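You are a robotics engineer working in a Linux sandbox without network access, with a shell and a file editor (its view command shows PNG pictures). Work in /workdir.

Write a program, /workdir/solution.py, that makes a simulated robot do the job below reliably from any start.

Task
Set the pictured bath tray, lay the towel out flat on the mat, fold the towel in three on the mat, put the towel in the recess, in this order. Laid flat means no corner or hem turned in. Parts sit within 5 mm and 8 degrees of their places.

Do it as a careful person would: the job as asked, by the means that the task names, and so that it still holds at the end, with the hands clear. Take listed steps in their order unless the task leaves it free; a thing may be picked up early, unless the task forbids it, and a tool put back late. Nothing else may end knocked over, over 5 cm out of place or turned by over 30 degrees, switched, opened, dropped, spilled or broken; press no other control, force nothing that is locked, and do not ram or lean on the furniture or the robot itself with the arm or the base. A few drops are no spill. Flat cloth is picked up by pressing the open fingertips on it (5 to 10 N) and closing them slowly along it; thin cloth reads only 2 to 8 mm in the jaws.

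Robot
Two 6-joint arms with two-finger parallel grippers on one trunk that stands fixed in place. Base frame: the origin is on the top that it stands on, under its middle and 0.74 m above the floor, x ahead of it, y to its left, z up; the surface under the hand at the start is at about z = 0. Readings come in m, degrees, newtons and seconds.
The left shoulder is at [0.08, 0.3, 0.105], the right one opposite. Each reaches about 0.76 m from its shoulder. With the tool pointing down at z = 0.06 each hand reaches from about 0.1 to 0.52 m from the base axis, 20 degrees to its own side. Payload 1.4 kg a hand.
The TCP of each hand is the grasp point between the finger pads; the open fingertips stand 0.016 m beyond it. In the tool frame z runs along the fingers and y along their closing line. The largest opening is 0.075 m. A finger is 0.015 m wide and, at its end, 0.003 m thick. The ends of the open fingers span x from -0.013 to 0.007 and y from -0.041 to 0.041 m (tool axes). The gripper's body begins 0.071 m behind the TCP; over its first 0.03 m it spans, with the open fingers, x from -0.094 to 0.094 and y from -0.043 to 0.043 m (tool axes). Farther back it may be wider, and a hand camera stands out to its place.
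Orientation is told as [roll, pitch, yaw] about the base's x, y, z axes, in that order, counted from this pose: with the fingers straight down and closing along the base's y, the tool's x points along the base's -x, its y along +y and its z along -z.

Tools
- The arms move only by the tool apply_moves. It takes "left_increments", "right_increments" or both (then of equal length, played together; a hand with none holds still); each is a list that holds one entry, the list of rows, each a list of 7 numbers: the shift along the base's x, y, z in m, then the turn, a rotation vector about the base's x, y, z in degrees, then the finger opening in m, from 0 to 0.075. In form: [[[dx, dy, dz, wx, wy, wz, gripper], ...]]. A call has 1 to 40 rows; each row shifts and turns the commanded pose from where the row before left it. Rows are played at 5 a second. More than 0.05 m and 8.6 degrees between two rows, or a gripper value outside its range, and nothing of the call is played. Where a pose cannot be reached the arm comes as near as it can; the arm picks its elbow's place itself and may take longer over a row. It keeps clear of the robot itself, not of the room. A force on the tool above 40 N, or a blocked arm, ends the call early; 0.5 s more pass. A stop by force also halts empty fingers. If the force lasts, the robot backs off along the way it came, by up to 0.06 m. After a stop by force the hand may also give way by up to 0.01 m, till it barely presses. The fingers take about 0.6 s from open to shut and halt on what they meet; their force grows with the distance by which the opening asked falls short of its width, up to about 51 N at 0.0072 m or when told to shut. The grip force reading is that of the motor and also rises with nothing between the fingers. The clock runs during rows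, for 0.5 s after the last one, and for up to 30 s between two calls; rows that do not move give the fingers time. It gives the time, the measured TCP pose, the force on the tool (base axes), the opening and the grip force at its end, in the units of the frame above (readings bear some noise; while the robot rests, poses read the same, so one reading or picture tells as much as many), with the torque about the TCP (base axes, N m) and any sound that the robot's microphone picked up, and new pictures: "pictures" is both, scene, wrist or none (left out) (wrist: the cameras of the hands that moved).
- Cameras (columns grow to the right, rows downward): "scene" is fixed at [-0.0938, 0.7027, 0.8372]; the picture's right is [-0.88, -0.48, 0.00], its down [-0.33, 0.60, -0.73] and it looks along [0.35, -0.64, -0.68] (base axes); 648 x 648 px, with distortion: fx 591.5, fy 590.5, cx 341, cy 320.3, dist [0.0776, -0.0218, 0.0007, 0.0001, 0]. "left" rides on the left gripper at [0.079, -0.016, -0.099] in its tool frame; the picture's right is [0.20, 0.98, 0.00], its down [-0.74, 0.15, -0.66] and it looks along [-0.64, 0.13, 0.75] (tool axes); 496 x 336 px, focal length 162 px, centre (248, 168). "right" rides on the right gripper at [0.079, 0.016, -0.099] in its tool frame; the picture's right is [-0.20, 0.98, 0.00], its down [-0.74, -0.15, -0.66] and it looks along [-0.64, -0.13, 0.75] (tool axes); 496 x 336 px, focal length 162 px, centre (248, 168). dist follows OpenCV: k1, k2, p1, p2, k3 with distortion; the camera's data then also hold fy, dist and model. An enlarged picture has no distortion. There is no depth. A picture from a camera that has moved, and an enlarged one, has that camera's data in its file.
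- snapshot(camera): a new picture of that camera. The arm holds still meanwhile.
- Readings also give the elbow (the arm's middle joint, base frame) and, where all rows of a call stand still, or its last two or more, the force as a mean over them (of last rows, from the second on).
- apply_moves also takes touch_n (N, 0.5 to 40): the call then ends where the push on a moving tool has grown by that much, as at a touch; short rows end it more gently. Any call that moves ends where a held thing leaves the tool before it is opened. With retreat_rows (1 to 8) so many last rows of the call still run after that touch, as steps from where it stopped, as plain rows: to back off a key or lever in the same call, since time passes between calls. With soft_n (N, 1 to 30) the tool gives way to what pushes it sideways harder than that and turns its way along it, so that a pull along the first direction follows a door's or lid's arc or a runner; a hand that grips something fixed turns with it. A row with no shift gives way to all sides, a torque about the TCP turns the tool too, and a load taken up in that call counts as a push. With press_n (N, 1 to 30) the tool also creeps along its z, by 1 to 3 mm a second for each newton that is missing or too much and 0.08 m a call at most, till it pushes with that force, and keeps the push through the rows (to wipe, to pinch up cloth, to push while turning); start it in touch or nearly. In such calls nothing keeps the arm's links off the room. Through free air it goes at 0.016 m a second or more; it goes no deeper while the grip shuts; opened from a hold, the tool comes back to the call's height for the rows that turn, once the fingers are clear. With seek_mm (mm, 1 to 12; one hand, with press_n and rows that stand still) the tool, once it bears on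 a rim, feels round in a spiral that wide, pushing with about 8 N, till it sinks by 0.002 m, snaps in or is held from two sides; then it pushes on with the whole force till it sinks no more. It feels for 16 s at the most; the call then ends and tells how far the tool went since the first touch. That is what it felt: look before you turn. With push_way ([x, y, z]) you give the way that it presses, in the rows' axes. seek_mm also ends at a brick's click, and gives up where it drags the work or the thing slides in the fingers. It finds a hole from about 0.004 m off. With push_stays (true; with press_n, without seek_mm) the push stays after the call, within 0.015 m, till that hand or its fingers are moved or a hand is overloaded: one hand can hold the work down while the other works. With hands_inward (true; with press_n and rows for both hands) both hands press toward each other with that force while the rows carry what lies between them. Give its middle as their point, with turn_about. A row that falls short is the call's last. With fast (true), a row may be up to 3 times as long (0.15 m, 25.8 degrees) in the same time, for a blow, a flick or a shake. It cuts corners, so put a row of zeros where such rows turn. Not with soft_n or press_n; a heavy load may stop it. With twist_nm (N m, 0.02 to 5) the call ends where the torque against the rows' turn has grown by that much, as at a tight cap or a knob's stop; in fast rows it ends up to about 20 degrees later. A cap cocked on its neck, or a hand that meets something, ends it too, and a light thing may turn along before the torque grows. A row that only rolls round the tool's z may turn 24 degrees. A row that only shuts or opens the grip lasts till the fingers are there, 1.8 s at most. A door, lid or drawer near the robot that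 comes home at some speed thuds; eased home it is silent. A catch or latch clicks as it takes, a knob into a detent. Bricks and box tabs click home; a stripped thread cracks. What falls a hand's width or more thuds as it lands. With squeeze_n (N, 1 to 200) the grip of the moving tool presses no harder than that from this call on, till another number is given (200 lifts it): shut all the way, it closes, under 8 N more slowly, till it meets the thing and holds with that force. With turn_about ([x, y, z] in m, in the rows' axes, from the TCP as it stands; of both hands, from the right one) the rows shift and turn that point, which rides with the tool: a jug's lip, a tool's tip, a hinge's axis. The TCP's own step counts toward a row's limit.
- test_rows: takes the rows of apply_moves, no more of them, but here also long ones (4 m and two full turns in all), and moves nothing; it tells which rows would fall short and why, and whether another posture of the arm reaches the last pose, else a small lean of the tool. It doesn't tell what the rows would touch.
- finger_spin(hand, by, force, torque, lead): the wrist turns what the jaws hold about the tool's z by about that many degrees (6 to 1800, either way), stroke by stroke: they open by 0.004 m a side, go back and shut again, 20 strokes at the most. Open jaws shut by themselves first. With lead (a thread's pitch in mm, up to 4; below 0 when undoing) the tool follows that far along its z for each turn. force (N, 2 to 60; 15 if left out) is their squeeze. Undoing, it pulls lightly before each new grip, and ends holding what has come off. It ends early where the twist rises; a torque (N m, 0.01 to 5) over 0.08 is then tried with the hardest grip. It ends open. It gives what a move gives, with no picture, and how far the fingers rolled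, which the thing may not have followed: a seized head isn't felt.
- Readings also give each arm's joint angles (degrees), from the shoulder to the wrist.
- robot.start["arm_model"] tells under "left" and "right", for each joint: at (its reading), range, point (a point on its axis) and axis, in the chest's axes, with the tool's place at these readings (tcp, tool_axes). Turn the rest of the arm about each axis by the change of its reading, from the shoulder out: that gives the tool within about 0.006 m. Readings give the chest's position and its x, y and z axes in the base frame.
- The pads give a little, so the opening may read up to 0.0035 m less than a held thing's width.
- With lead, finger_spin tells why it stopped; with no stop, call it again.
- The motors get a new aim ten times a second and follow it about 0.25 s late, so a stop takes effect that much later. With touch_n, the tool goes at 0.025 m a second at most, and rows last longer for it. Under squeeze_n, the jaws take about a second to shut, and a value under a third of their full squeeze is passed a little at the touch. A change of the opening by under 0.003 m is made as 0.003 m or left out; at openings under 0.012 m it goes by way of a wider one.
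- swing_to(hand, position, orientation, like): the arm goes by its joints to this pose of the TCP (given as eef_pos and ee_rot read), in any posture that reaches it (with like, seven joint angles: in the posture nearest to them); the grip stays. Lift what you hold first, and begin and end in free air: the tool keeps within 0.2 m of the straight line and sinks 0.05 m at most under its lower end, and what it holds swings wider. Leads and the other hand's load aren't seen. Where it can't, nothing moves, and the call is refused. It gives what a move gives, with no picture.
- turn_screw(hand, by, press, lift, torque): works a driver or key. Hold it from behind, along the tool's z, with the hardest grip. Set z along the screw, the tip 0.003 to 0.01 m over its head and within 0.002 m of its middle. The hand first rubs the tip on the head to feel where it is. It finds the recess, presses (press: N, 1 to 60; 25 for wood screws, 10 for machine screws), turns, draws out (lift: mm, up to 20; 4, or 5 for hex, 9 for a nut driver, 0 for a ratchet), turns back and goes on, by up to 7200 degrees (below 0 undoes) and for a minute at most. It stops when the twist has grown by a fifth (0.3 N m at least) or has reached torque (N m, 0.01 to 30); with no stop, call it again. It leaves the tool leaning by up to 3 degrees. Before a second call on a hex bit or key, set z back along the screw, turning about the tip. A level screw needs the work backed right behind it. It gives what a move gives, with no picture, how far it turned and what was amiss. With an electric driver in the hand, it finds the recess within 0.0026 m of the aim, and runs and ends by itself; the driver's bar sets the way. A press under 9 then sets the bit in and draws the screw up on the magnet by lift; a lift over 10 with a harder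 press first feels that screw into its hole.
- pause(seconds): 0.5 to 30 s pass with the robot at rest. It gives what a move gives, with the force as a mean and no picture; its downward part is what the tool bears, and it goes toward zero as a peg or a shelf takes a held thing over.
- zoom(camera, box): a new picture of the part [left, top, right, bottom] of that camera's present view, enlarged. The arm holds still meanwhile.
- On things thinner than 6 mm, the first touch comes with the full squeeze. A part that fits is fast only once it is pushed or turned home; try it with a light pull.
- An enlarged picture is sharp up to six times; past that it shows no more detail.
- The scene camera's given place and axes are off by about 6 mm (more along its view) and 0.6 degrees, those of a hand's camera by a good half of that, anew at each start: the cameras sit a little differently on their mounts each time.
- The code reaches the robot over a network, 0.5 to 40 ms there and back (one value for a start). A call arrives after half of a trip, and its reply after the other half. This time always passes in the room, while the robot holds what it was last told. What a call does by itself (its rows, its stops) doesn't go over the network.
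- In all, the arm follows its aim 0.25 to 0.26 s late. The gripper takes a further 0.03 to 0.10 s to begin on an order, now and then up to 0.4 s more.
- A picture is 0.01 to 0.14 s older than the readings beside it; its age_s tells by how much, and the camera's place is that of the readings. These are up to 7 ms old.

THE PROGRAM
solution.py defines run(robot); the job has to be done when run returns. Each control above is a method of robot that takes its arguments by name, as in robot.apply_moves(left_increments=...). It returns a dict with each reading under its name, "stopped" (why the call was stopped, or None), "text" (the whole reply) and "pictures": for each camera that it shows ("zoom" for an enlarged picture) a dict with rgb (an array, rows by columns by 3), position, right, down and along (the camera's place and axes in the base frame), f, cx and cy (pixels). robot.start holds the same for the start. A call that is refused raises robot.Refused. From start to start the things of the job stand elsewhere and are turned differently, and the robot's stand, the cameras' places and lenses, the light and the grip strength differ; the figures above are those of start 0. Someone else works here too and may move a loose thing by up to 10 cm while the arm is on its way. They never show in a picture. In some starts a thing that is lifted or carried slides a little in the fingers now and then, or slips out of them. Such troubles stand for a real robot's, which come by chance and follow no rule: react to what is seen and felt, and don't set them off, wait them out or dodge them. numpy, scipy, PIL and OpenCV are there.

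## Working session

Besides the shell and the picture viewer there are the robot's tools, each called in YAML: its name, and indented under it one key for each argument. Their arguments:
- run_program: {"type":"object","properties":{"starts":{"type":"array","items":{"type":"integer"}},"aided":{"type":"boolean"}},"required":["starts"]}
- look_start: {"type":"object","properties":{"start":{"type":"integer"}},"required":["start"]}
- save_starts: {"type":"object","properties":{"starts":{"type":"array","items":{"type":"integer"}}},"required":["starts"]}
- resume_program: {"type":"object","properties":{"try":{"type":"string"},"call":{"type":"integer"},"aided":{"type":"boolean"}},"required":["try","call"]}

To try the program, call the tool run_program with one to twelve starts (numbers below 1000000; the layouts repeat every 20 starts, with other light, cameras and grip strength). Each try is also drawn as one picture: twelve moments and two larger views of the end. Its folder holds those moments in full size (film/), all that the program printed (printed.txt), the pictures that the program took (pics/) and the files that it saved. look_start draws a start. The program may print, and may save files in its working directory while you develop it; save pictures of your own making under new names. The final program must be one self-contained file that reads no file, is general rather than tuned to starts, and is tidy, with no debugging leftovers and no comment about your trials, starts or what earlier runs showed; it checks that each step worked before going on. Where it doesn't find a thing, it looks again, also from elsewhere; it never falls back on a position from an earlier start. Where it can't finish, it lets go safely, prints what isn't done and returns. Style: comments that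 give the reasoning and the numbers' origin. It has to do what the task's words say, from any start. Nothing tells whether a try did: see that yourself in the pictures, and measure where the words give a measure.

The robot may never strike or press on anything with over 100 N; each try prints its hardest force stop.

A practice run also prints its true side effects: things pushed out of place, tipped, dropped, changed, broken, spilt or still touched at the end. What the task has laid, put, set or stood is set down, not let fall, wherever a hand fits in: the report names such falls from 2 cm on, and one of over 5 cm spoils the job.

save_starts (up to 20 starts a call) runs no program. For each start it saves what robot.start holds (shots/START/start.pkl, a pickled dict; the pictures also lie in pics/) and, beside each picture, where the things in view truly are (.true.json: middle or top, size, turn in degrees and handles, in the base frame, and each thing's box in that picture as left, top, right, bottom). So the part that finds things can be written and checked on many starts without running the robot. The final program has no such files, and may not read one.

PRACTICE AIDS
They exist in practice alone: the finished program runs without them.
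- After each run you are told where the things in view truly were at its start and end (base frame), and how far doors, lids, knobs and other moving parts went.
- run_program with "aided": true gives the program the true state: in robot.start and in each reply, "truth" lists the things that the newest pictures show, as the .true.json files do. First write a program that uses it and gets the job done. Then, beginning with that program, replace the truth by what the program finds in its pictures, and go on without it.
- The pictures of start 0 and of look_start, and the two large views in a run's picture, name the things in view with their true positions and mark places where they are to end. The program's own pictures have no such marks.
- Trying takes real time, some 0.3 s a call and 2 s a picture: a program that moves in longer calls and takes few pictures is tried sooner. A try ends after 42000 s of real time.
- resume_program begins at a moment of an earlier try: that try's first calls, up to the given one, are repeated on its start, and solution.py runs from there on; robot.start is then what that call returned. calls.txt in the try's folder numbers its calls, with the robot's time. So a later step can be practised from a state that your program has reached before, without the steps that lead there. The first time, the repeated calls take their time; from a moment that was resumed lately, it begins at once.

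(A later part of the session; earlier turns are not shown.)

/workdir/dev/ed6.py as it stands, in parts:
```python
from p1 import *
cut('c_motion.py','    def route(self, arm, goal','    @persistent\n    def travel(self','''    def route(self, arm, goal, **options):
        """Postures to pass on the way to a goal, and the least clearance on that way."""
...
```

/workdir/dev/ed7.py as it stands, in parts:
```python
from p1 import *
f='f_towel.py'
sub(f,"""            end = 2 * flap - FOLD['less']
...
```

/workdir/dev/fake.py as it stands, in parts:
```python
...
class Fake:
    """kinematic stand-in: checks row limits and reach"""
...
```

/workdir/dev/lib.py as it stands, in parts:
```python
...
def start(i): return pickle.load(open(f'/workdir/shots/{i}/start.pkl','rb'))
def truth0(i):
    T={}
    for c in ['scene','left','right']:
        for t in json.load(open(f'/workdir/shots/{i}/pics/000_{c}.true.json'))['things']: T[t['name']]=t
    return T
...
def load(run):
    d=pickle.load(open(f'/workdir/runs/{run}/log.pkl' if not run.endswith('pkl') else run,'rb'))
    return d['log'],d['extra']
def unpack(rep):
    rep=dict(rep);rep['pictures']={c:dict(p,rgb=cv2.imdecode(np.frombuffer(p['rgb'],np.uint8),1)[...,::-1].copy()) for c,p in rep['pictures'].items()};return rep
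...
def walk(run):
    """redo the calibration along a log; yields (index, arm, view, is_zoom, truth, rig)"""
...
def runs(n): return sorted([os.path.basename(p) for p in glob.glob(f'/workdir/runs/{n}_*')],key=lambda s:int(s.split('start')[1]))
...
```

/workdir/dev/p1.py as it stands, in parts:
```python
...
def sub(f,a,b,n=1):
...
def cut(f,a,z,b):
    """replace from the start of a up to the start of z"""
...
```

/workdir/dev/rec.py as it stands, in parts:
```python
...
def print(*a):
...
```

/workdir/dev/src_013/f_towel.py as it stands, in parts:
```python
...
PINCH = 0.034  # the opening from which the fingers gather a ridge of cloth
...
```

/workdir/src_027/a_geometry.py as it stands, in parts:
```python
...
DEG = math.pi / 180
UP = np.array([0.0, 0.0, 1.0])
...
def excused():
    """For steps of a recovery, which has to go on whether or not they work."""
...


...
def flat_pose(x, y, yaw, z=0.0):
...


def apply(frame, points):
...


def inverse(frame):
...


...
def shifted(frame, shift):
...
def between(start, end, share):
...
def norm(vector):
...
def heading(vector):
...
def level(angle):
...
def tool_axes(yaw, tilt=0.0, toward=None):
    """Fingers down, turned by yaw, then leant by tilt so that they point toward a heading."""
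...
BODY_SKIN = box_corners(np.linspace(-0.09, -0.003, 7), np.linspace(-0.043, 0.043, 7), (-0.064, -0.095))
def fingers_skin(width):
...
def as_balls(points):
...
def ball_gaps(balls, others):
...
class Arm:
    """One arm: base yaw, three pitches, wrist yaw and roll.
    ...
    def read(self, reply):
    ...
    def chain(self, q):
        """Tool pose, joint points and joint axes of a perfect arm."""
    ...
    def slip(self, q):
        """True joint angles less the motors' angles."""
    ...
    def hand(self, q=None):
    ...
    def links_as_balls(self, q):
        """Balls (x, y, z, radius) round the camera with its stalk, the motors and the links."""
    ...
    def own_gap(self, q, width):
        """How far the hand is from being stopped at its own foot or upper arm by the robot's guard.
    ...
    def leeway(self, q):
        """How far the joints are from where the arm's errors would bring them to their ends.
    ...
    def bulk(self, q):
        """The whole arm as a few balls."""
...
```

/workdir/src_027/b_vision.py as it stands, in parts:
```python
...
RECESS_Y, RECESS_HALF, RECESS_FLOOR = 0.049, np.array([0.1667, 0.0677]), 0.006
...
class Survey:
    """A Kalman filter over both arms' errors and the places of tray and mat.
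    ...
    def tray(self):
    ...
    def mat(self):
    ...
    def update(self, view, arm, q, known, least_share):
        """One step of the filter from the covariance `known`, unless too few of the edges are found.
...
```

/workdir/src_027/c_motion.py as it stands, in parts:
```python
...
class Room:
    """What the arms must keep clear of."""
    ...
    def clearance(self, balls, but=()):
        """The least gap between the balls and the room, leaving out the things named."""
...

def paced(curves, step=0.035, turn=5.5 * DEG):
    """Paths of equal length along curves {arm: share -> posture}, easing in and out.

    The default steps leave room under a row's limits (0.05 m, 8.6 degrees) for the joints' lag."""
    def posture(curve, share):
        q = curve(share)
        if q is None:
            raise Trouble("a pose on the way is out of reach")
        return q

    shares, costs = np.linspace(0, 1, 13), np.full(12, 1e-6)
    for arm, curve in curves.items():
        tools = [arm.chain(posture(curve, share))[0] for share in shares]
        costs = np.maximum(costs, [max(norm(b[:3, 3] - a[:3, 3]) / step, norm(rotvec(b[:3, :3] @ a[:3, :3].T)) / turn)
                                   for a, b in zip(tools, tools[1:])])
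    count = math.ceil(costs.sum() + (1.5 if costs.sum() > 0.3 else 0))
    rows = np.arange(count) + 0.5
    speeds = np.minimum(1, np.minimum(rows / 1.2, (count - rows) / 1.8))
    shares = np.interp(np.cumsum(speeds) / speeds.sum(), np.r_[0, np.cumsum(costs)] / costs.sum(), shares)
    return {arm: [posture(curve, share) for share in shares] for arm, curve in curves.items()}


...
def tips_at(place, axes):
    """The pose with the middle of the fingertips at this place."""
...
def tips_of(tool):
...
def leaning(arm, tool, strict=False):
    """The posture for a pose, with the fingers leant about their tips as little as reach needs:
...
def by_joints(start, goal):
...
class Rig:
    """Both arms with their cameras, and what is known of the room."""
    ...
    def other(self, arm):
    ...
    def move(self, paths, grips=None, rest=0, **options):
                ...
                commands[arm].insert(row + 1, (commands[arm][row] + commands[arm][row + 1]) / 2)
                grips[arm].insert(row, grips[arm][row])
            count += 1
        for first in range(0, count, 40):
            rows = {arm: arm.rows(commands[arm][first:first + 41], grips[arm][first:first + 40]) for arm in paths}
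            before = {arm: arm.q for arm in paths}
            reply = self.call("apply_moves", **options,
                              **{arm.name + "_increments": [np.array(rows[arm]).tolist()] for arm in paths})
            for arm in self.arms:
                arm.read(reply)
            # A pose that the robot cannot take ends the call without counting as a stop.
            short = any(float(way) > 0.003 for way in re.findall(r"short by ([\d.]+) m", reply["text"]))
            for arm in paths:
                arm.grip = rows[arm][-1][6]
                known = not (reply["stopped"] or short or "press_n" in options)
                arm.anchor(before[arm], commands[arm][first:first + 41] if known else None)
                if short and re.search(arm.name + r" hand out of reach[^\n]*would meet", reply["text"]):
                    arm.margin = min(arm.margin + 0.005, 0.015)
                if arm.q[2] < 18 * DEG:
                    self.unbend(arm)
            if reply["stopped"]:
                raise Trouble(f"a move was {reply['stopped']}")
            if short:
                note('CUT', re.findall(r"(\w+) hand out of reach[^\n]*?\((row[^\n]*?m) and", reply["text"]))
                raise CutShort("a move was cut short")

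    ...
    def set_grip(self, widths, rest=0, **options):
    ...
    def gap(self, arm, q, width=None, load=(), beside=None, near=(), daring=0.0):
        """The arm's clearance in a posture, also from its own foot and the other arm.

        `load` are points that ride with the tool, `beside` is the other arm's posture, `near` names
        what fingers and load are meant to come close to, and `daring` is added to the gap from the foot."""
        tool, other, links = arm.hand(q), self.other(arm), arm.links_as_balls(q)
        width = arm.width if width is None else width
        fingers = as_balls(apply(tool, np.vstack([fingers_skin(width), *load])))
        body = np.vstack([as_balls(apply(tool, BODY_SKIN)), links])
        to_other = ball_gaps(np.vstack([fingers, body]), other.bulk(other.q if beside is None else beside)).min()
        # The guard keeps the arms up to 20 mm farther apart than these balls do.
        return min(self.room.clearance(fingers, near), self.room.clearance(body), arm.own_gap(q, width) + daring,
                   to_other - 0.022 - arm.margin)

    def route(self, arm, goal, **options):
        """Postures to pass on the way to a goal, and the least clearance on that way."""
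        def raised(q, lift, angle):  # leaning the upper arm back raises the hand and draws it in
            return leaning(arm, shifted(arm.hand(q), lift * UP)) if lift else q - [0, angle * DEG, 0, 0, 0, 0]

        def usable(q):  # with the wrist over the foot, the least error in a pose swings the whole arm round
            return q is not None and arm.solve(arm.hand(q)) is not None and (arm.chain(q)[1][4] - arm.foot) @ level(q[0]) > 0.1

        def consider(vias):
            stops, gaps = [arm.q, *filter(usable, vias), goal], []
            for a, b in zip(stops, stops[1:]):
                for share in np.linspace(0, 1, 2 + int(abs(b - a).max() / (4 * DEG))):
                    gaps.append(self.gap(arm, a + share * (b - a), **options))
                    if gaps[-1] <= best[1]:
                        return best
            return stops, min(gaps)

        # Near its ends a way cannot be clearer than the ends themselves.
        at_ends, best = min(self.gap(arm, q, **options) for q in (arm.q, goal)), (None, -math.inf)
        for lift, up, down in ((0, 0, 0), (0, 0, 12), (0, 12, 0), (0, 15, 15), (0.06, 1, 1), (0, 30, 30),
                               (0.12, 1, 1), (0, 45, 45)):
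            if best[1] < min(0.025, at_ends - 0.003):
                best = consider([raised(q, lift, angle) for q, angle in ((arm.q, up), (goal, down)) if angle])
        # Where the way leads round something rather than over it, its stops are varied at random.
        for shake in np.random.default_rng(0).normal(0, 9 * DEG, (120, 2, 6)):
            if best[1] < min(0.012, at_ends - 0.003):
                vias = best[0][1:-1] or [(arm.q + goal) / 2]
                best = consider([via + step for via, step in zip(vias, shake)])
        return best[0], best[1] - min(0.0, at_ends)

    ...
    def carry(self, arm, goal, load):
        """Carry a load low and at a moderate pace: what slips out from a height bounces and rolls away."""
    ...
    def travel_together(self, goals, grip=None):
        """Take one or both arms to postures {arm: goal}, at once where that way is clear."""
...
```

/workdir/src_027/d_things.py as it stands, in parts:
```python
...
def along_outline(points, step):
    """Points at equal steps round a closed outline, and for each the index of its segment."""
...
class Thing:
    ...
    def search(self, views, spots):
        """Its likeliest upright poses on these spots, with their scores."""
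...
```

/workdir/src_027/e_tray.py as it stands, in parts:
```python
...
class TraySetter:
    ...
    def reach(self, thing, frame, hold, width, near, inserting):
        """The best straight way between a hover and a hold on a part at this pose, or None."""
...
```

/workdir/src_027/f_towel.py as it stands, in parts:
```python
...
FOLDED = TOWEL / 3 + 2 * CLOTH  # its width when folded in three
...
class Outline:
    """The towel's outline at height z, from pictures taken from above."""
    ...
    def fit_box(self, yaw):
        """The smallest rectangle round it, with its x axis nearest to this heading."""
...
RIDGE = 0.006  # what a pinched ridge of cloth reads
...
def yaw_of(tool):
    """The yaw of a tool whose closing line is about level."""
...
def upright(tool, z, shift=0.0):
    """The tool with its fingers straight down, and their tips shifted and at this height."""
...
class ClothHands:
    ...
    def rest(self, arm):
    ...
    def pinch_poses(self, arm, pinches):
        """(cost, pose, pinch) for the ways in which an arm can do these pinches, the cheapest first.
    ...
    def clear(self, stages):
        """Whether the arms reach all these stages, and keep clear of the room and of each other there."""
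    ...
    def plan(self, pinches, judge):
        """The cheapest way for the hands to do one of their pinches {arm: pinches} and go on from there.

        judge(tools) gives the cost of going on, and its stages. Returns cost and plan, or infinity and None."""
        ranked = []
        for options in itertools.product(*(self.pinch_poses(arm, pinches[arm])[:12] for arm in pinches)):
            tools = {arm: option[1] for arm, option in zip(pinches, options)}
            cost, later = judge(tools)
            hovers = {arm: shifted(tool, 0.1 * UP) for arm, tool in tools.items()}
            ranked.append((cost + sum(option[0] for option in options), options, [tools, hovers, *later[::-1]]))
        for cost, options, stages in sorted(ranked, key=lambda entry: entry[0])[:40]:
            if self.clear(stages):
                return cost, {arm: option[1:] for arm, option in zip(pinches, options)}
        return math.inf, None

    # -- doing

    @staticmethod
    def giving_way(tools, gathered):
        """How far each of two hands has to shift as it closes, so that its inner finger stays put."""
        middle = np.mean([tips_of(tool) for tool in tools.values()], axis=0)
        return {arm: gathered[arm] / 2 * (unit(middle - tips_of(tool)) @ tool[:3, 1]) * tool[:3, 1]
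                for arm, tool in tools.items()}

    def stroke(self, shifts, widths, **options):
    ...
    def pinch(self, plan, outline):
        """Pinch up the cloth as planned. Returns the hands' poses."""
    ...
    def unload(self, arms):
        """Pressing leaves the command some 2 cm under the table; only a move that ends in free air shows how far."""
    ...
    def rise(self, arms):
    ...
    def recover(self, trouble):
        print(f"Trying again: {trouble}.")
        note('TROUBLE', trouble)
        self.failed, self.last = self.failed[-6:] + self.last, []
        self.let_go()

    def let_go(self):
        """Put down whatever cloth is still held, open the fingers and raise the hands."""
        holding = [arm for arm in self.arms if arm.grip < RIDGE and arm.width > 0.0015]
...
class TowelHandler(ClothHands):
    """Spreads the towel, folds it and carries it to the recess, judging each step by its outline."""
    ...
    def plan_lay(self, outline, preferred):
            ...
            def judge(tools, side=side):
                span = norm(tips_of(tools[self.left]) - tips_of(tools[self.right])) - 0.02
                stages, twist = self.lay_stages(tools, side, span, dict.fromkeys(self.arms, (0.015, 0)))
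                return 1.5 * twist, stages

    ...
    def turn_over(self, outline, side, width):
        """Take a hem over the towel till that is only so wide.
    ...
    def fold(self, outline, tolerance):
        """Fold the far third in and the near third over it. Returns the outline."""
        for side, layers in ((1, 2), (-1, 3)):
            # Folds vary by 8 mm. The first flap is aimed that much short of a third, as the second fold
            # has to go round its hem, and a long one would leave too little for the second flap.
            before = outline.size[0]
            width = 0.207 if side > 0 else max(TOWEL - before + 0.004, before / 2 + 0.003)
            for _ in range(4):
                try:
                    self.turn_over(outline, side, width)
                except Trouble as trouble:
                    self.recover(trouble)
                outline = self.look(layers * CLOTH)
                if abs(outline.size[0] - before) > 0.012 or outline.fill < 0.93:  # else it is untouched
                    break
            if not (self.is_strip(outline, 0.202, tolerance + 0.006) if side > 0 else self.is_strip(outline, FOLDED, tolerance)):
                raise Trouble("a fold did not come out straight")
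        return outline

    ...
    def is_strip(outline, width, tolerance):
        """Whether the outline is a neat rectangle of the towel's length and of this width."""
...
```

```bash
cd /workdir/dev; cat > ed8.py <<'EOF'
from p1 import *
f='f_towel.py'
sub(f,'''self.is_strip(outline, 0.202, tolerance + 0.006)''','''self.is_strip(outline, 0.205, tolerance + 0.002)''')
cut(f,'''        judge(tools) gives the cost of going on, and its stages.''','''    # -- doing
''','''        judge(tools) gives the cost of going on from the shut hands' poses, and its stages.
        Returns cost and plan, or infinity and None."""
        ranked = []
        for options in itertools.product(*(self.pinch_poses(arm, pinches[arm])[:12] for arm in pinches)):
            plan = {arm: option[1:] for arm, option in zip(pinches, options)}
            tools = {arm: tool for arm, (tool, _) in plan.items()}
            shifts = self.giving_way(tools, {arm: pinch.opening - RIDGE for arm, (_, pinch) in plan.items()})
            shut = {arm: shifted(tool, shifts[arm]) for arm, tool in tools.items()}
            cost, later = judge(shut)
            hovers = [{arm: shifted(tool, 0.1 * UP) for arm, tool in stage.items()} for stage in (tools, shut)]
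            ranked.append((cost + sum(option[0] for option in options), plan, [tools, *hovers, *later[::-1]]))
        for cost, plan, stages in sorted(ranked, key=lambda entry: entry[0])[:40]:
            if self.clear(stages):
                return cost, plan
        return math.inf, None

''')
sub(f,'''                span = norm(tips_of(tools[self.left]) - tips_of(tools[self.right])) - 0.02
''','''                span = norm(tips_of(tools[self.left]) - tips_of(tools[self.right]))
''')
sub(f,'''        self.failed, self.last = self.failed[-6:] + self.last, []
        self.let_go()
''','''        self.failed, self.last = self.failed[-6:] + self.last, []
        self.let_go()
        with excused():  # one arm may bar the other's way
            self.rig.travel_together({arm: self.rest(arm) for arm in self.arms})
''')
sub(f,'''        for arm in self.arms:
            if tips_of(arm.hand())[2] < 0.11 or arm in holding:
                with excused():
                    self.rig.set_grip({arm: max(arm.grip, PINCH)}, rest=1)
                    self.unload([arm])
                    self.rise([arm])
''','''        low = [arm for arm in self.arms if tips_of(arm.hand())[2] < 0.11 or arm in holding]
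        for arm in low:
            with excused():
                self.rig.set_grip({arm: max(arm.grip, PINCH)}, rest=1)
                self.unload([arm])
        self.rig.part()
        for arm in low:
            with excused():
                self.rise([arm])
''')
f='c_motion.py'
sub(f,'''hand out of reach[^\\n]*would meet", reply''','''hand out of reach[^\\n]*would meet the robot", reply''')
sub(f,'''        tool, other, links = arm.hand(q), self.other(arm), arm.links_as_balls(q)
        width = arm.width if width is None else width
        fingers = as_balls(apply(tool, np.vstack([fingers_skin(width), *load])))
        body = np.vstack([as_balls(apply(tool, BODY_SKIN)), links])
        to_other = ball_gaps(np.vstack([fingers, body]), other.bulk(other.q if beside is None else beside)).min()
        # The guard keeps the arms up to 20 mm farther apart than these balls do.
        return min(self.room.clearance(fingers, near), self.room.clearance(body), arm.own_gap(q, width) + daring,
                   to_other - 0.022 - arm.margin)
''','''        tool, other, links = arm.hand(q), self.other(arm), arm.links_as_balls(q)
        width = arm.width if width is None else width
        fingers = as_balls(apply(tool, np.vstack([fingers_skin(width), *load])))
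        body = np.vstack([as_balls(apply(tool, BODY_SKIN)), links])
        to_other = ball_gaps(np.vstack([fingers, body]), other.bulk(other.q if beside is None else beside)).min()
        return min(self.room.clearance(fingers, near), self.room.clearance(body), arm.own_gap(q, width) + daring,
                   to_other - ARMS_APART)

    def part(self):
        """Where the arms have come so close that the guard may hold them, step the hands apart."""
        def room(arm, q):
            return ball_gaps(arm.bulk(q), self.other(arm).bulk(self.other(arm).q)).min() - ARMS_APART

        for _ in range(4):
            if room(self.left, self.left.q) > 0.02:
                return
            steps = [(arm, leaning(arm, shifted(arm.hand(), 0.03 * level(way) + 0.01 * UP)))
                     for arm in self.arms for way in np.radians(range(0, 360, 45))]
            steps = [(arm, q) for arm, q in steps if q is not None and self.gap(arm, q) > self.gap(arm, arm.q)]
            if steps:
                arm, q = max(steps, key=lambda step: room(*step))
                with excused():
                    self.move(paced({arm: by_joints(arm.q, q)}))
''')
sub(f,'''def paced(curves''','''ARMS_APART = 0.022  # the robot's guard keeps the arms up to this much farther apart than their balls do


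def paced(curves''')
EOF
python3 ed8.py; grep -n "Rig\b" -B3 ../src/c_motion.py | head; cat > t119.py <<'EOF'
from lib import *
import lib
from fake import Fake
lib.note=lambda *a:None
for run,ks in (('027_start78',(184,189,191,196)),('027_start82',(109,113,118,122)),('026_start78',(111,117)),('025_start75',(370,376))):
    log,_=load(run);lay=int(run.split('start')[1])%20
    T=truth0(lay);rec=np.array(T['recess']['top'][:2])
    for k in ks:
        F=Fake(lay);rig=Rig(F);rig.survey=Survey(rig.arms,np.r_[rec+[0,-.049],0],np.r_[rec+[.005,.271],0]);rig.room=Room(rig.survey)
        for a in rig.arms:
            a.read(log[k][2]);a.command=a.q.copy();b=F.arms[a.name];b.read(log[k][2]);F.cmd[a.name]=b.chain(b.q)[0]
        room=lambda:round(ball_gaps(rig.left.bulk(rig.left.q),rig.right.bulk(rig.right.q)).min(),3)
        r0=room();p0=[tips_of(a.hand()) for a in rig.arms];rig.part();r1=room();p1=[tips_of(a.hand()) for a in rig.arms]
        h=TowelHandler(rig);mins=[];mv=rig.move
        def move(paths,*a,**kw):
            for i in range(max(len(p) for p in paths.values())):
                qs=[paths[x][min(i,len(paths[x])-1)] if paths.get(x) else x.q for x in rig.arms];mins.append(ball_gaps(rig.left.bulk(qs[0]),rig.right.bulk(qs[1])).min())
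            return mv(paths,*a,**kw)
        rig.move=move;h.recover('x')
        print(run,k,r0,r1,[((b-a)*1000).round() for a,b in zip(p0,p1)],'min on way',round(min(mins),3),[round(abs(a.q-h.rest(a)).max()/DEG) for a in rig.arms])
EOF
python3 t119.py 2>&1 | grep -v Trying
```

```text
166-    return repeated
167-
168-
169:class Rig:
027_start78 184 0.012 0.09 [array([ 0., -0.,  0.]), array([-30.,   0.,  10.])] min on way 0.082 [0, 0]
027_start78 189 0.016 0.105 [array([ 0., -0.,  0.]), array([-21.,  21.,  10.])] min on way 0.079 [0, 0]
027_start78 191 0.003 0.079 [array([ 0., -0.,  0.]), array([-21.,  21.,  10.])] min on way 0.073 [0, 0]
027_start78 196 0.003 0.081 [array([ 0., -0.,  0.]), array([-21.,  21.,  10.])] min on way 0.074 [0, 0]
027_start82 109 -0.0 0.061 [array([-0.,  0.,  0.]), array([-43., -43.,  20.])] min on way 0.037 [0, 0]
027_start82 113 -0.007 0.053 [array([-0.,  0.,  0.]), array([-52., -22.,  20.])] min on way 0.035 [0, 0]
027_start82 118 0.0 0.062 [array([-0.,  0.,  0.]), array([-43., -43.,  20.])] min on way 0.041 [0, 0]
027_start82 122 -0.0 0.061 [array([-0.,  0.,  0.]), array([-43., -43.,  20.])] min on way 0.041 [0, 0]
026_start78 111 -0.001 0.066 [array([-21., -21.,  10.]), array([-0., -0., -0.])] min on way 0.058 [0, 0]
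026_start78 117 0.007 0.067 [array([-21., -21.,  10.]), array([-0., -0., -0.])] min on way 0.046 [0, 0]
025_start75 370 0.012 0.059 [array([-21., -21.,  10.]), array([-0., -0., -0.])] min on way 0.053 [0, 0]
025_start75 376 0.009 0.059 [array([-21., -21.,  10.]), array([-0., -0., -0.])] min on way 0.054 [0, 0]
```

```bash
cd /workdir/dev; python3 - <<'EOF'
from p1 import *
sub('c_motion.py','self.gap(arm, q) > self.gap(arm, arm.q)]','self.gap(arm, q) > min(0, self.gap(arm, arm.q))]')
EOF
cat > t120.py <<'EOF'
# planner availability on recorded rectangles: python3 t120.py srcdir
import sys,glob,re,pickle,json,numpy as np,cv2,time
G={'note':lambda *a:None}
for f in sorted(glob.glob(f'/workdir/{sys.argv[1]}/*.py')): exec(compile(open(f).read(),f,'exec'),G)
globals().update(G)
from lib import start,truth0
class S: pass
def mk(size,at,yaw,mat):
    o=Outline.__new__(Outline);P=apply(flat_pose(*at,yaw*DEG),np.array([[1,1,0],[-1,1,0],[-1,-1,0],[1,-1,0]])*np.r_[size/2,0]);o.z=.004
    o.points=along_outline(P,o.STEP)[0];o.area=size.prod();o.cut=np.zeros((0,3));o.middle=P.mean(0);o.fit_box(heading(mat[:3,0]));return o
class Got(Exception): pass
res={}
for f in sorted(glob.glob('/workdir/runs/02[567]*/notes.txt')):
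    lay=int(f.split('start')[1].split('/')[0])%20;st=S();st.start=start(lay);rig=Rig(st)
    rec=np.array(truth0(lay)['recess']['top'][:2]);rig.survey=Survey(rig.arms,np.r_[rec+[0,-.049],0],np.r_[rec+[.005,.271],0]);rig.room=Room(rig.survey);h=TowelHandler(rig)
    def pinch(plan,o): raise Got([(round(yaw_of(T)/DEG),round(math.acos(min(1,-T[2,2]))/DEG),p.cost) for T,p in plan.values()])
    h.pinch=pinch
    def mr(o): raise Got(None)
    h.make_room=mr
    last=None
    for l in open(f):
        m=re.search(r'TOWEL .*size \[(.*?)\].* at \[(.*?)\] (\S+)',l)
        if m: last=mk(np.array(m[1].split(),float),np.array(m[2].split(),float),float(m[3]),h.mat);continue
        kind='carry' if '] FOLDED' in l else 'fold1' if '] fold 1' in l else 'fold2' if '] fold -1' in l else None
        if kind:
            try:
                if kind=='carry': h.carry(last)
                else: h.turn_over(last,1 if kind=='fold1' else -1,float(l.split()[-1]))
            except Got as g: r=g.args[0]
            except Trouble: r=None
            res[f.split('/')[3],l.split()[0],kind]=r
pickle.dump(res,open(f'/tmp/{sys.argv[1]}.pkl','wb'))
EOF
(timeout 570 python3 t120.py src_027 > /tmp/a.txt 2>&1 &); timeout 570 python3 t120.py src; sleep 5; cat /tmp/a.txt; python3 - <<'EOF'
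import pickle
a,b=[pickle.load(open(f'/tmp/{s}.pkl','rb')) for s in('src_027','src')]
for kind in('fold1','fold2','carry'):
    K=[k for k in a if k[2]==kind];print(kind,len(K),'none',sum(a[k] is None for k in K),sum(b[k] is None for k in K),'differ',sum(a[k]!=b[k] for k in K))
    for k in K:
        if a[k]!=b[k]: print('  ',k[:2],a[k],b[k])
EOF
```

```text
fold1 38 none 2 2 differ 0
fold2 37 none 0 0 differ 0
carry 35 none 5 6 differ 3
   ('025_start75', '[539') [(2, 12, 0), (26, 12, 0)] [(14, 12, 0), (26, 12, 0)]
   ('026_start95', '[221') [(0, 12, 0), (24, 12, 0)] None
   ('027_start89', '[419') [(4, 12, 0), (28, 12, 0.5)] [(28, 12, 0), (28, 12, 0.5)]
```

```bash
cd /workdir/dev; python3 - <<'EOF'
import pickle
a,b=[pickle.load(open(f'/tmp/{s}.pkl','rb')) for s in('src_027','src')]
for k in b:
    if b[k] is None:
        L=open(f'/workdir/runs/{k[0]}/notes.txt').read().split('\n');t=[l for l in L if l.startswith(k[1]+' ') and 'TOWEL ' in l]
        print(k,int(k[0].split('start')[1])%20,t[-1][t[-1].index('size'):t[-1].index('|')])
EOF
cat > t121.py <<'EOF'
# carry availability over a grid: python3 t121.py layout
import sys,re
exec(open('t120.py').read().split('res={}')[0].replace('{sys.argv[1]}','src'))
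lay=int(sys.argv[1]);st=S();st.start=start(lay);rig=Rig(st)
rec=np.array(truth0(lay)['recess']['top'][:2]);rig.survey=Survey(rig.arms,np.r_[rec+[0,-.049],0],np.r_[rec+[.005,.271],0]);rig.room=Room(rig.survey);h=TowelHandler(rig)
def pinch(plan,o): raise Got('c' if len(plan)==2 else 'm')
h.pinch=pinch
print('layout',lay,'target',apply(inverse(h.mat),h.target[:3,3]))
for dy in(-.03,-.015,0,.015,.03):
    row=''
    for dx in(-.07,-.045,-.02,0,.02,.045):
        for yaw in(-7,0,7):
            try: h.carry(mk(np.array([.104,.301]),h.mat[:2,3]+[dx,dy],yaw,h.mat))
            except Got as g: row+=g.args[0]
            except Trouble: row+='.'
        row+=' '
    print(dy,row,flush=True)
EOF
(timeout 570 python3 t121.py 15 > /tmp/a.txt 2>&1 &); timeout 570 python3 t121.py 0; sleep 15; cat /tmp/a.txt
```

```text
('025_start67', '[381', 'carry') 7 size [0.104 0.301] fill 0.958 blunt 0.0055 short 0.099 at [0.367 0.053] 3 
('025_start69', '[484', 'carry') 9 size [0.104 0.305] fill 0.922 blunt 0.006 short 0.088 at [0.331 0.151] -9 
('025_start72', '[296', 'fold1') 12 size [0.299 0.299] fill 0.963 blunt 0.0044 short 0.287 at [0.37  0.072] 3 
('026_start82', '[299', 'carry') 2 size [0.106 0.305] fill 0.935 blunt 0.0054 short 0.1 at [0.331 0.055] -4 
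('026_start83', '[209', 'carry') 3 size [0.101 0.304] fill 0.934 blunt 0.0048 short 0.086 at [0.363 0.048] 0 
('026_start95', '[165', 'fold1') 15 size [0.303 0.297] fill 0.945 blunt 0.005 short 0.284 at [0.382 0.169] -2 
('026_start95', '[221', 'carry') 15 size [0.109 0.299] fill 0.927 blunt 0.0031 short 0.101 at [0.4   0.167] 0 
('027_start91', '[188', 'carry') 11 size [0.106 0.313] fill 0.925 blunt 0.0135 short 0.1 at [0.348 0.061] -1 
layout 0 target [-0.008 -0.008  0.   ]
-0.03 mmm mmm mmm mmm mmm mmm 
-0.015 ccc ccc ccc ccc ccc ccc 
0 ccc ccc ccc ccc ccc ccc 
0.015 ccc ccc ccc ccc ccc ccc 
0.03 ccc ccc ccc ccc ccc ccc 
layout 15 target [-0.008 -0.008  0.   ]
-0.03 mmm mmm mmm mmm mmm mmm 
-0.015 mmm mmm mmm mmm mmm mmc 
0 mmm mmm mmm mmm mmm mmc 
```

```bash
cd /workdir/dev; pkill -f t121; cat > t122.py <<'EOF'
import sys,re
exec(open('t120.py').read().split('res={}')[0].replace('{sys.argv[1]}','src'))
lay=int(sys.argv[1]);st=S();st.start=start(lay);rig=Rig(st)
rec=np.array(truth0(lay)['recess']['top'][:2]);rig.survey=Survey(rig.arms,np.r_[rec+[0,-.049],0],np.r_[rec+[.005,.271],0]);rig.room=Room(rig.survey);h=TowelHandler(rig)
def pinch(plan,o): raise Got('c' if len(plan)==2 else 'm')
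h.pinch=pinch
n=[0]
def clear(stages):
    out=[]
    for i,stage in enumerate(stages):
        P={a:leaning(a,t,strict=True) for a,t in stage.items()}
        if any(q is None for q in P.values()): out.append(f'{i}:reach'+''.join(a.name[0] for a,q in P.items() if q is None));continue
        for a,q in P.items():
            g=h.gap(a,q,PINCH,P.get(rig.other(a)))
            if g<0: out.append(f"{i}:{a.name[0]}{g*1000:.0f}/o{(ball_gaps(a.bulk(q),rig.other(a).bulk(P[rig.other(a)])).min())*1000:.0f}")
    n[0]+=1
    if n[0]%40<6 : print([(round(yaw_of(T)/DEG)) for T in stages[0].values()],len(stages),out)
    return not out
h.clear=clear
t=time.time()
try: h.carry(mk(np.array([.104,.301]),h.mat[:2,3]+[float(sys.argv[2]),float(sys.argv[3])],0,h.mat))
except Got as g: print(g.args)
print(n,time.time()-t)
EOF
python3 t122.py 15 0 0; python3 t122.py 0 0 0;  python3 t122.py 1 0 0
```

```text
[0, 0] 12 ['3:reachl', '4:reachl', '5:reachl', '6:reachl']
[0, 12] 12 ['3:reachl', '4:reachl', '5:reachl', '6:reachl']
[12, 0] 12 ['3:reachl', '4:reachl', '5:reachl', '6:reachl']
[-12, 0] 12 ['3:reachl', '4:reachl', '5:reachl', '6:reachl']
[0, -12] 12 ['3:reachl', '4:reachl', '5:reachl', '6:reachl']
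[12, -204] 12 ['3:reachlr', '4:reachlr', '5:reachlr', '6:reachlr', '7:reachr', '8:reachr', '9:reachr', '10:reachr']
[0, 0] 12 ['3:reachr', '4:reachr', '5:reachr', '6:reachr']
[0, 12] 12 ['3:reachr', '4:reachr', '5:reachr']
[12, 0] 12 ['3:reachr', '4:reachr', '5:reachr', '6:reachr']
[-12, 0] 12 ['3:reachr', '4:reachr', '5:reachr', '6:reachr']
[0, -12] 12 ['3:reachr', '4:reachr', '5:reachr', '6:reachr']
[12, -204] 12 ['3:l-32/o-10', '3:r-32/o-10', '4:l-38/o-16', '4:r-38/o-16', '5:l-42/o-20', '5:r-42/o-20', '6:l-13/o9', '6:r-13/o9']
[0] 6 []
('m',)
[81] 7.788913726806641
[0, 0] 12 ['3:reachl', '4:reachl', '5:reachl', '6:reachl']
[0, 12] 12 ['3:reachl', '4:reachl', '5:reachl', '6:reachl']
[-12, 0] 12 ['3:reachl', '4:reachl', '5:reachl', '6:reachl']
[12, 0] 12 ['3:reachl', '4:reachl', '5:reachl', '6:reachl', '7:reachl']
[0, -12] 12 ['3:reachl', '4:reachl', '5:reachl', '6:reachl']
[-24, 0] 12 ['3:reachl', '4:reachl', '5:reachl', '6:l-21/o1', '6:r-21/o1']
[0, 0] 12 []
('c',)
[41] 4.1868531703948975
[0, 0] 12 ['3:reachl', '4:reachl', '5:reachl', '6:reachl']
[0, 12] 12 ['3:reachl', '4:reachl', '5:reachl', '6:reachl']
[12, 0] 12 ['3:reachl', '4:reachl', '5:reachl', '6:reachl', '7:reachl']
[-12, 0] 12 ['3:reachl', '4:reachl', '5:reachl', '6:reachl']
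[0, -12] 12 ['3:reachl', '4:reachl', '5:reachl', '6:reachl']
[0, 24] 12 ['3:reachl', '4:reachl', '5:reachl', '6:reachl']
[0, 0] 12 ['3:reachr', '4:reachr', '5:reachr']
[0, 12] 12 ['3:reachr', '4:reachr']
[12, 0] 12 ['3:reachr', '4:reachr', '5:reachr']
[-12, 0] 12 ['3:reachr', '4:reachr', '5:reachr']
[0, -12] 12 ['3:reachr', '4:reachr', '5:reachr', '6:reachr']
('c',)
[48] 3.8589372634887695
```

```bash
cd /workdir/dev; cat > t123.py <<'EOF'
import sys,re
exec(open('t120.py').read().split('res={}')[0].replace('{sys.argv[1]}','src'))
np.set_printoptions(precision=0,suppress=True,linewidth=200)
for lay in (15,1,19,0):
    st=S();st.start=start(lay);rig=Rig(st)
    rec=np.array(truth0(lay)['recess']['top'][:2]);rig.survey=Survey(rig.arms,np.r_[rec+[0,-.049],0],np.r_[rec+[.005,.271],0]);rig.room=Room(rig.survey);h=TowelHandler(rig)
    if lay==15: print(rig.right.limits.T/DEG)
    print('layout',lay)
    for arm,sg,yaw0 in((rig.right,-1,-90),(rig.left,1,-90),(rig.right,1,90),(rig.left,-1,90)):
      for d in(.138,.119):
        row=[]
        for off in(-24,-12,0,12,24,36):
            T=tips_at(apply(rig.survey.tray,[sg*d,RECESS_Y+.003,.018]),tool_axes((yaw0+off)*DEG));q=leaning(arm,T)
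            row.append('-' if q is None else f"{arm.leeway(q)/DEG:.0f}/{arm.own_gap(q,PINCH)*1000:.0f}/l{math.acos(-arm.hand(q)[2,2]-1e-9)/DEG:.0f}/r{q[5]/DEG:.0f}")
        print(' ',arm.name,sg,yaw0,d,row)
EOF
python3 t123.py; cd ../runs; grep -h "  carry\|\] pinch" 025_start69/notes.txt 025_start75/notes.txt 026_start95/notes.txt | grep -A1 "  carry" | cut -c1-200
```

```text
[[-148.  -88.    2.  -88.    2. -118.]
 [ 173.  118.  175.   88.  178.  118.]]
layout 15
  right -1 -90 0.138 ['-', '-', '-', '-', '2/118/l0/r111', '14/126/l0/r99']
  right -1 -90 0.119 ['-', '-', '-', '-', '5/129/l0/r108', '17/136/l0/r96']
  left 1 -90 0.138 ['0/195/l22/r-68', '0/179/l24/r-57', '0/164/l26/r-45', '0/154/l27/r-34', '0/147/l28/r-23', '0/144/l28/r-12']
  left 1 -90 0.119 ['0/188/l20/r-67', '0/170/l21/r-55', '0/156/l23/r-44', '0/145/l24/r-33', '0/138/l25/r-21', '0/136/l26/r-10']
  right 1 90 0.138 ['0/107/l7/r-36', '0/123/l5/r-47', '0/143/l3/r-59', '0/160/l2/r-70', '1/158/l0/r-82', '3/164/l0/r-94']
  right 1 90 0.119 ['0/97/l3/r-35', '0/114/l1/r-46', '1/136/l0/r-58', '3/163/l0/r-69', '4/168/l0/r-81', '6/172/l0/r-93']
  left -1 90 0.138 ['-', '-', '-', '-', '-', '-']
  left -1 90 0.119 ['-', '-', '-', '-', '-', '-']
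layout 1
  right -1 -90 0.138 ['-', '-', '-', '-5/-9/l27/r118', '2/55/l0/r111', '14/69/l0/r99']
  right -1 -90 0.119 ['-', '-', '-', '-1/-1/l30/r114', '6/71/l0/r107', '18/81/l0/r95']
  left 1 -90 0.138 ['0/185/l23/r-61', '0/170/l25/r-50', '0/158/l26/r-39', '0/150/l27/r-27', '0/145/l28/r-16', '0/145/l29/r-5']
  left 1 -90 0.119 ['0/177/l21/r-60', '0/162/l23/r-49', '0/150/l24/r-37', '0/141/l25/r-26', '0/138/l26/r-15', '0/136/l26/r-4']
  right 1 90 0.138 ['8/119/l0/r-39', '9/141/l0/r-50', '10/164/l0/r-61', '11/183/l0/r-73', '12/185/l0/r-84', '14/187/l0/r-96']
  right 1 90 0.119 ['10/125/l0/r-38', '11/144/l0/r-49', '12/167/l0/r-60', '13/187/l0/r-71', '14/188/l0/r-83', '15/189/l0/r-95']
  left -1 90 0.138 ['-', '-', '-', '-', '-', '-']
  left -1 90 0.119 ['-', '-', '-', '-', '-', '-']
layout 19
  right -1 -90 0.138 ['-', '-', '-', '0/64/l11/r113', '11/93/l0/r102', '23/100/l0/r90']
  right -1 -90 0.119 ['-', '-', '-', '1/98/l0/r112', '14/105/l0/r99', '26/112/l0/r87']
  left 1 -90 0.138 ['0/205/l30/r-65', '0/191/l32/r-54', '0/181/l33/r-42', '0/173/l34/r-31', '0/170/l35/r-20', '0/168/l36/r-8']
  left 1 -90 0.119 ['0/197/l27/r-64', '0/183/l29/r-52', '0/173/l31/r-41', '0/165/l32/r-30', '0/160/l32/r-18', '0/159/l33/r-7']
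  right 1 90 0.138 ['0/104/l1/r-41', '1/125/l0/r-53', '2/153/l0/r-64', '4/167/l0/r-76', '6/171/l0/r-87', '8/175/l0/r-100']
  right 1 90 0.119 ['3/108/l0/r-40', '4/132/l0/r-52', '6/159/l0/r-63', '7/174/l0/r-75', '9/178/l0/r-86', '10/180/l0/r-98']
  left -1 90 0.138 ['-', '-', '-', '-', '-', '-']
  left -1 90 0.119 ['-', '-', '-', '-', '-', '-']
layout 0
  right -1 -90 0.138 ['-', '-5/-32/l36/r118', '0/36/l9/r113', '11/65/l0/r102', '23/73/l0/r90', '27/80/l0/r78']
  right -1 -90 0.119 ['-', '-5/-17/l37/r118', '0/66/l0/r113', '13/80/l0/r100', '25/87/l0/r88', '28/94/l0/r76']
  left 1 -90 0.138 ['0/219/l39/r-63', '0/208/l40/r-51', '0/202/l42/r-40', '0/197/l43/r-28', '0/195/l43/r-17', '0/195/l44/r-6']
  left 1 -90 0.119 ['0/210/l36/r-61', '0/200/l38/r-50', '0/192/l39/r-38', '0/188/l40/r-27', '0/185/l41/r-16', '0/185/l41/r-4']
  right 1 90 0.138 ['3/120/l0/r-47', '5/146/l0/r-58', '6/172/l0/r-70', '8/175/l0/r-81', '9/178/l0/r-93', '8/181/l0/r-105']
  right 1 90 0.119 ['7/128/l0/r-46', '8/151/l0/r-57', '9/177/l0/r-69', '10/181/l0/r-80', '12/183/l0/r-92', '8/186/l0/r-105']
  left -1 90 0.138 ['-', '-', '-', '-', '-', '-']
  left -1 90 0.119 ['-', '-', '-', '-', '-', '-']
[484 785s]   carry -90 3.7
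[484 785s] pinch {'left': (array([0.352, 0.289]), 4, 12, 0.0, 0.045), 'right': (array([0.312, 0.024]), 16, 12, 1.5, 0.045)}
--
[539 910s]   carry -90 2.2
[539 910s] pinch {'left': (array([0.368, 0.327]), 2, 12, 0.0, 0.045), 'right': (array([0.377, 0.044]), 26, 12, 0.0, 0.045)}
--
[221 413s]   carry -90 2.0
[221 413s] pinch {'left': (array([0.4  , 0.304]), 0, 12, 0.0, 0.045), 'right': (array([0.401, 0.029]), 25, 12, 0.0, 0.045)}
```

```bash
cd /workdir/dev; sed -i 's/if n\[0\]%40<6 : print/if n[0]>40 and len(stages)>8 and 20<yaw_of(stages[0][rig.right])\/DEG<40: print/' t122.py; python3 t122.py 15 0 0; python3 t122.py 1 0 0;  python3 t122.py 19 0 0
```

```text
[0, 24] 12 ['4:l-2/o20', '4:r-2/o20', '5:l-4/o18', '5:r-4/o18']
[12, 24] 12 ['5:l-1/o21', '5:r-1/o21']
[-12, 24] 12 ['3:l-0/o22', '3:r-0/o22', '4:l-4/o18', '4:r-4/o18', '5:l-6/o16', '5:r-6/o16']
[0, 24] 12 ['4:l-4/o18', '4:r-4/o18', '5:l-6/o16', '5:r-6/o16']
[0, 24] 12 ['3:l-2/o20', '3:r-2/o20', '4:l-5/o17', '4:r-5/o17', '5:l-7/o15', '5:r-7/o15']
('m',)
[81] 10.787928342819214
[0, 24] 12 []
('c',)
[48] 4.770895719528198
('c',)
[42] 5.003538608551025
```

```bash
cd /workdir/dev; cat > t124.py <<'EOF'
import sys,re
exec(open('t120.py').read().split('res={}')[0].replace('{sys.argv[1]}','src'))
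np.set_printoptions(precision=0,suppress=True,linewidth=200)
for lay in (15,1,19,0):
    st=S();st.start=start(lay);rig=Rig(st)
    rec=np.array(truth0(lay)['recess']['top'][:2]);rig.survey=Survey(rig.arms,np.r_[rec+[0,-.049],0],np.r_[rec+[.005,.271],0]);rig.room=Room(rig.survey);h=TowelHandler(rig)
    print('layout',lay)
    box=h.mat;goal=rig.survey.tray@flat_pose(0,RECESS_Y+.003,-90*DEG)
    for ol in(-24,-12,0,12,24,36):
        row=[]
        for orr in(0,12,24,30,36):
            tools={a:tips_at(apply(box,[0,h.sides[a]*.138,0]),tool_axes(o*DEG)) for a,o in((rig.left,ol),(rig.right,orr))}
            sh=h.giving_way(tools,dict.fromkeys(tools,.039));g=[]
            for share,z in[(.64,.085),(.82,.085),(1,.085),(1,.05),(1,.018)]:
                P=[leaning(a,between(box,goal,share)@inverse(box)@upright(T,z,sh[a]),True) for a,T in tools.items()]
                if any(q is None for q in P): g=None;break
                G_=ball_gaps(rig.left.bulk(P[0]),rig.right.bulk(P[1]));g.append((G_.min(),share,z,np.unravel_index(G_.argmin(),G_.shape)))
            row.append('     -     ' if g is None else '%3.0f@%.1f %d-%d'%(min(g)[0]*1000,min(g)[1],*min(g)[3]))
        print(' ',ol,row)
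EOF
python3 t124.py; cd ../runs; python3 - <<'EOF'
import sys;sys.path.insert(0,'/workdir/dev')
from lib import *
for run in('025_start69','025_start75','026_start95','025_start81'):
    log,_=load(run);N=open(f'/workdir/runs/{run}/notes.txt').read().split('\n');k=max(int(l[1:].split()[0]) for l in N if '  carry' in l)
    A=[Arm(n,unpack(log[0][2])) for n in('left','right')];out=[]
    for n,kw,rep,_ in log[k:k+24]:
        if n=='apply_moves':
            for a in A:a.read(rep)
            out.append('%.0f%s'%(1000*ball_gaps(A[0].bulk(A[0].q),A[1].bulk(A[1].q)).min(),'!' if 'would meet' in rep['text'] else ''))
    print(run,' '.join(out))
EOF
```

```text
layout 15
  -24 ['     -     ', '     -     ', ' 14@1.0 14-7', ' 11@1.0 14-7', '  7@1.0 14-7']
  -12 ['     -     ', '     -     ', ' 15@1.0 14-7', ' 11@1.0 14-7', '  8@1.0 14-7']
  0 ['     -     ', '     -     ', ' 17@1.0 14-7', ' 13@1.0 14-7', ' 10@1.0 14-7']
  12 ['     -     ', '     -     ', ' 20@1.0 14-7', ' 17@1.0 14-7', ' 13@1.0 14-7']
  24 ['     -     ', '     -     ', ' 26@1.0 14-7', ' 22@1.0 14-7', ' 18@1.0 14-7']
  36 ['     -     ', '     -     ', ' 32@1.0 14-7', ' 28@1.0 14-7', ' 25@1.0 14-7']
layout 1
  -24 ['     -     ', '     -     ', ' 33@1.0 15-7', ' 30@1.0 15-7', ' 27@1.0 14-7']
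  -12 ['     -     ', '     -     ', ' 34@1.0 15-7', ' 31@1.0 15-7', ' 28@1.0 14-7']
  0 ['     -     ', '     -     ', ' 38@1.0 15-7', ' 34@1.0 14-7', ' 31@1.0 14-7']
  12 ['     -     ', '     -     ', ' 42@1.0 15-7', ' 39@1.0 14-7', ' 35@1.0 14-7']
  24 ['     -     ', '     -     ', ' 48@1.0 14-7', ' 44@1.0 14-7', ' 41@1.0 14-7']
  36 ['     -     ', '     -     ', ' 55@1.0 14-7', ' 51@1.0 14-7', ' 47@1.0 14-7']
layout 19
  -24 ['     -     ', ' 25@1.0 15-7', ' 17@1.0 15-7', ' 14@1.0 15-7', ' 10@1.0 15-7']
  -12 ['     -     ', ' 27@1.0 15-7', ' 19@1.0 15-7', ' 15@1.0 15-7', ' 11@1.0 15-7']
  0 ['     -     ', ' 29@1.0 15-7', ' 21@1.0 15-7', ' 17@1.0 15-7', ' 14@1.0 15-7']
  12 ['     -     ', ' 34@1.0 15-7', ' 26@1.0 15-7', ' 22@1.0 15-7', ' 18@1.0 15-7']
  24 ['     -     ', ' 40@1.0 15-7', ' 32@1.0 15-7', ' 28@1.0 15-7', ' 25@1.0 15-7']
  36 ['     -     ', ' 48@1.0 15-7', ' 40@1.0 15-7', ' 36@1.0 15-7', ' 32@1.0 15-7']
layout 0
  -24 [' 43@1.0 6-7', ' 34@1.0 6-7', ' 25@1.0 6-7', ' 21@1.0 6-7', ' 18@1.0 6-7']
  -12 [' 45@1.0 6-7', ' 35@1.0 6-7', ' 26@1.0 6-7', ' 22@1.0 6-7', ' 19@1.0 6-7']
  0 [' 48@1.0 6-7', ' 39@1.0 6-7', ' 30@1.0 6-7', ' 26@1.0 6-7', ' 22@1.0 6-7']
  12 [' 54@1.0 6-7', ' 45@1.0 6-7', ' 36@1.0 6-7', ' 32@1.0 6-7', ' 28@1.0 6-7']
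  24 [' 62@1.0 15-7', ' 53@1.0 15-7', ' 44@1.0 15-7', ' 40@1.0 15-7', ' 36@1.0 15-7']
  36 [' 68@1.0 14-2', ' 61@1.0 15-7', ' 52@1.0 15-7', ' 48@1.0 15-7', ' 44@1.0 15-7']
025_start69 156 155 158 155 157 158 157 157 126 125 81 31 26 24 46 40 156
025_start75 170 170 169 164 163 135 132 102 26 34 32 52 83 150 296
026_start95 165 164 162 156 159 158 159 160 132 130 103 28 30 53 82 152 299
025_start81 155 155 152 151 150 117 116 70 13! 23 28 26 44 35 72 220
```

```bash
cd /workdir/dev; grep -l "guard" *.py | tr '\n' ' '; cat > t125.py <<'EOF'
from lib import *
import re
for f in sorted(glob.glob('/workdir/runs/0[12]*/log.pkl')):
    n=f.replace('log.pkl','notes.txt')
    if not os.path.exists(n) or 'other arm' not in open(n).read() and 'would meet' not in open(n).read(): continue
    log,_=load(f);A=[Arm(n,unpack(log[0][2])) for n in('left','right')];out=[]
    for k,(n,kw,rep,_) in enumerate(log):
        if n=='apply_moves' and 'other arm' in rep['text']:
            for a in A:a.read(rep)
            G=ball_gaps(A[0].bulk(A[0].q),A[1].bulk(A[1].q));out.append('%.0f(%d-%d)'%(1000*G.min(),*np.unravel_index(G.argmin(),G.shape)))
    if out: print(f.split('/')[3],' '.join(out[:14]))
EOF
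python3 t125.py
```

```text
ed2.py ed8.py t43.py t48.py t59.py t65.py t66.py t67.py t68.py 021_start35 1(1-1) 1(1-1) 1(1-1)
025_start75 12(7-15) 12(7-15) 12(7-15) 12(7-15) 9(7-15) 9(7-15)
025_start81 13(6-7)
026_start78 6(7-6) 5(7-6) -0(7-6) -1(7-6) 7(7-6) 7(7-6) 7(7-6) 7(7-6)
027_start78 12(14-7) 3(6-7) 3(6-7) 3(6-7) 3(6-7) 3(6-7) 3(6-7) 3(6-7) 3(6-7) 3(6-7) 3(6-7) 3(6-7) 3(6-7) 3(6-7)
027_start82 -0(1-1) -7(1-7) -7(1-7) -7(1-7) 0(6-7) 0(6-7) 0(6-7) -0(6-7) -0(6-7) -0(6-7) -17(1-7) -21(1-7) -20(1-7) 3(1-1)
```

```bash
cd /workdir/dev; cat > ed9.py <<'EOF'
from p1 import *
f='c_motion.py'
sub(f,'''ARMS_APART = 0.022  # the robot's guard keeps the arms up to this much farther apart than their balls do


''','')
cut(f,'''        tool, other, links = arm.hand(q), self.other(arm), arm.links_as_balls(q)
''','''    def route(''','''        tool, other = arm.hand(q), self.other(arm)
        width, beside = arm.width if width is None else width, other.q if beside is None else beside
        fingers = as_balls(apply(tool, np.vstack([fingers_skin(width), *load])))
        body = np.vstack([as_balls(apply(tool, BODY_SKIN)), arm.links_as_balls(q)])
        to_other = ball_gaps(np.vstack([fingers, body]), other.bulk(beside)).min() - 0.01
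        if to_other < 0.07:
            to_other = min(to_other, self.apart(arm, q, beside))
        return min(self.room.clearance(fingers, near), self.room.clearance(body), arm.own_gap(q, width) + daring, to_other)

    def apart(self, arm, q, beside):
        """How far the arms are from being stopped at each other by the robot's guard.

        It goes by the motors' angles, and acts up to 15 mm before the balls meet."""
        balls = [each.bulk(angles - each.slip(angles)) for each, angles in ((arm, q), (self.other(arm), beside))]
        return ball_gaps(*balls).min() - 0.015

    def part(self):
        """Where the arms have come so close that the guard may hold them, step the hands apart."""
        for _ in range(4):
            if self.apart(self.left, self.left.q, self.right.q) > 0.025:
                return
            steps = [(arm, leaning(arm, shifted(arm.hand(), 0.03 * level(way) + 0.01 * UP)))
                     for arm in self.arms for way in np.radians(range(0, 360, 45))]
            steps = [(arm, q) for arm, q in steps if q is not None and self.gap(arm, q) > min(0, self.gap(arm, arm.q))]
            if steps:
                arm, q = max(steps, key=lambda step: self.apart(*step, self.other(step[0]).q))
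                with excused():
                    self.move(paced({arm: by_joints(arm.q, q)}))

''')
sub('f_towel.py','entry[0])[:40]:','entry[0])[:60]:')
EOF
python3 ed9.py; python3 t119.py 2>&1 | grep -v Trying | cut -c1-170; cat > t126.py <<'EOF'
# carry availability with the calibrations of real runs: python3 t126.py runs...
from lib import *
import lib
lib.note=lambda *a:None
exec('def mk'+open('t120.py').read().split('def mk')[1].split('res={}')[0])
R={}
for run in sys.argv[1:]:
    n=0
    for k,arm,v,z,truth,rig in walk(run):
        if k>45: break
    R[run]=[a.error.copy() for a in rig.arms]
pickle.dump(R,open('errs_%s.pkl'%sys.argv[1],'wb'))
EOF
(python3 t126.py 027_start{78,82,83,85,87,88} 026_start95 026_start89 &) ; python3 t126.py 027_start{89,90,91,92,94,96} 026_start78 026_start82; sleep 10; ls errs_*
```

```text
027_start78 184 0.012 0.09 [array([ 0., -0.,  0.]), array([-30.,   0.,  10.])] min on way 0.082 [0, 0]
027_start78 189 0.016 0.105 [array([ 0., -0.,  0.]), array([-21.,  21.,  10.])] min on way 0.079 [0, 0]
027_start78 191 0.003 0.079 [array([ 0., -0.,  0.]), array([-21.,  21.,  10.])] min on way 0.073 [0, 0]
027_start78 196 0.003 0.081 [array([ 0., -0.,  0.]), array([-21.,  21.,  10.])] min on way 0.074 [0, 0]
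027_start82 109 -0.0 0.061 [array([-0.,  0.,  0.]), array([-43., -43.,  20.])] min on way 0.037 [0, 0]
027_start82 113 -0.007 0.053 [array([-0.,  0.,  0.]), array([-52., -22.,  20.])] min on way 0.035 [0, 0]
027_start82 118 0.0 0.062 [array([-0.,  0.,  0.]), array([-43., -43.,  20.])] min on way 0.041 [0, 0]
027_start82 122 -0.0 0.061 [array([-0.,  0.,  0.]), array([-43., -43.,  20.])] min on way 0.041 [0, 0]
026_start78 111 -0.001 0.066 [array([-21., -21.,  10.]), array([-0., -0., -0.])] min on way 0.058 [0, 0]
026_start78 117 0.007 0.067 [array([-21., -21.,  10.]), array([-0., -0., -0.])] min on way 0.046 [0, 0]
025_start75 370 0.012 0.059 [array([-21., -21.,  10.]), array([-0., -0., -0.])] min on way 0.053 [0, 0]
025_start75 376 0.009 0.059 [array([-21., -21.,  10.]), array([-0., -0., -0.])] min on way 0.054 [0, 0]
errs_027_start78.pkl
errs_027_start89.pkl
```

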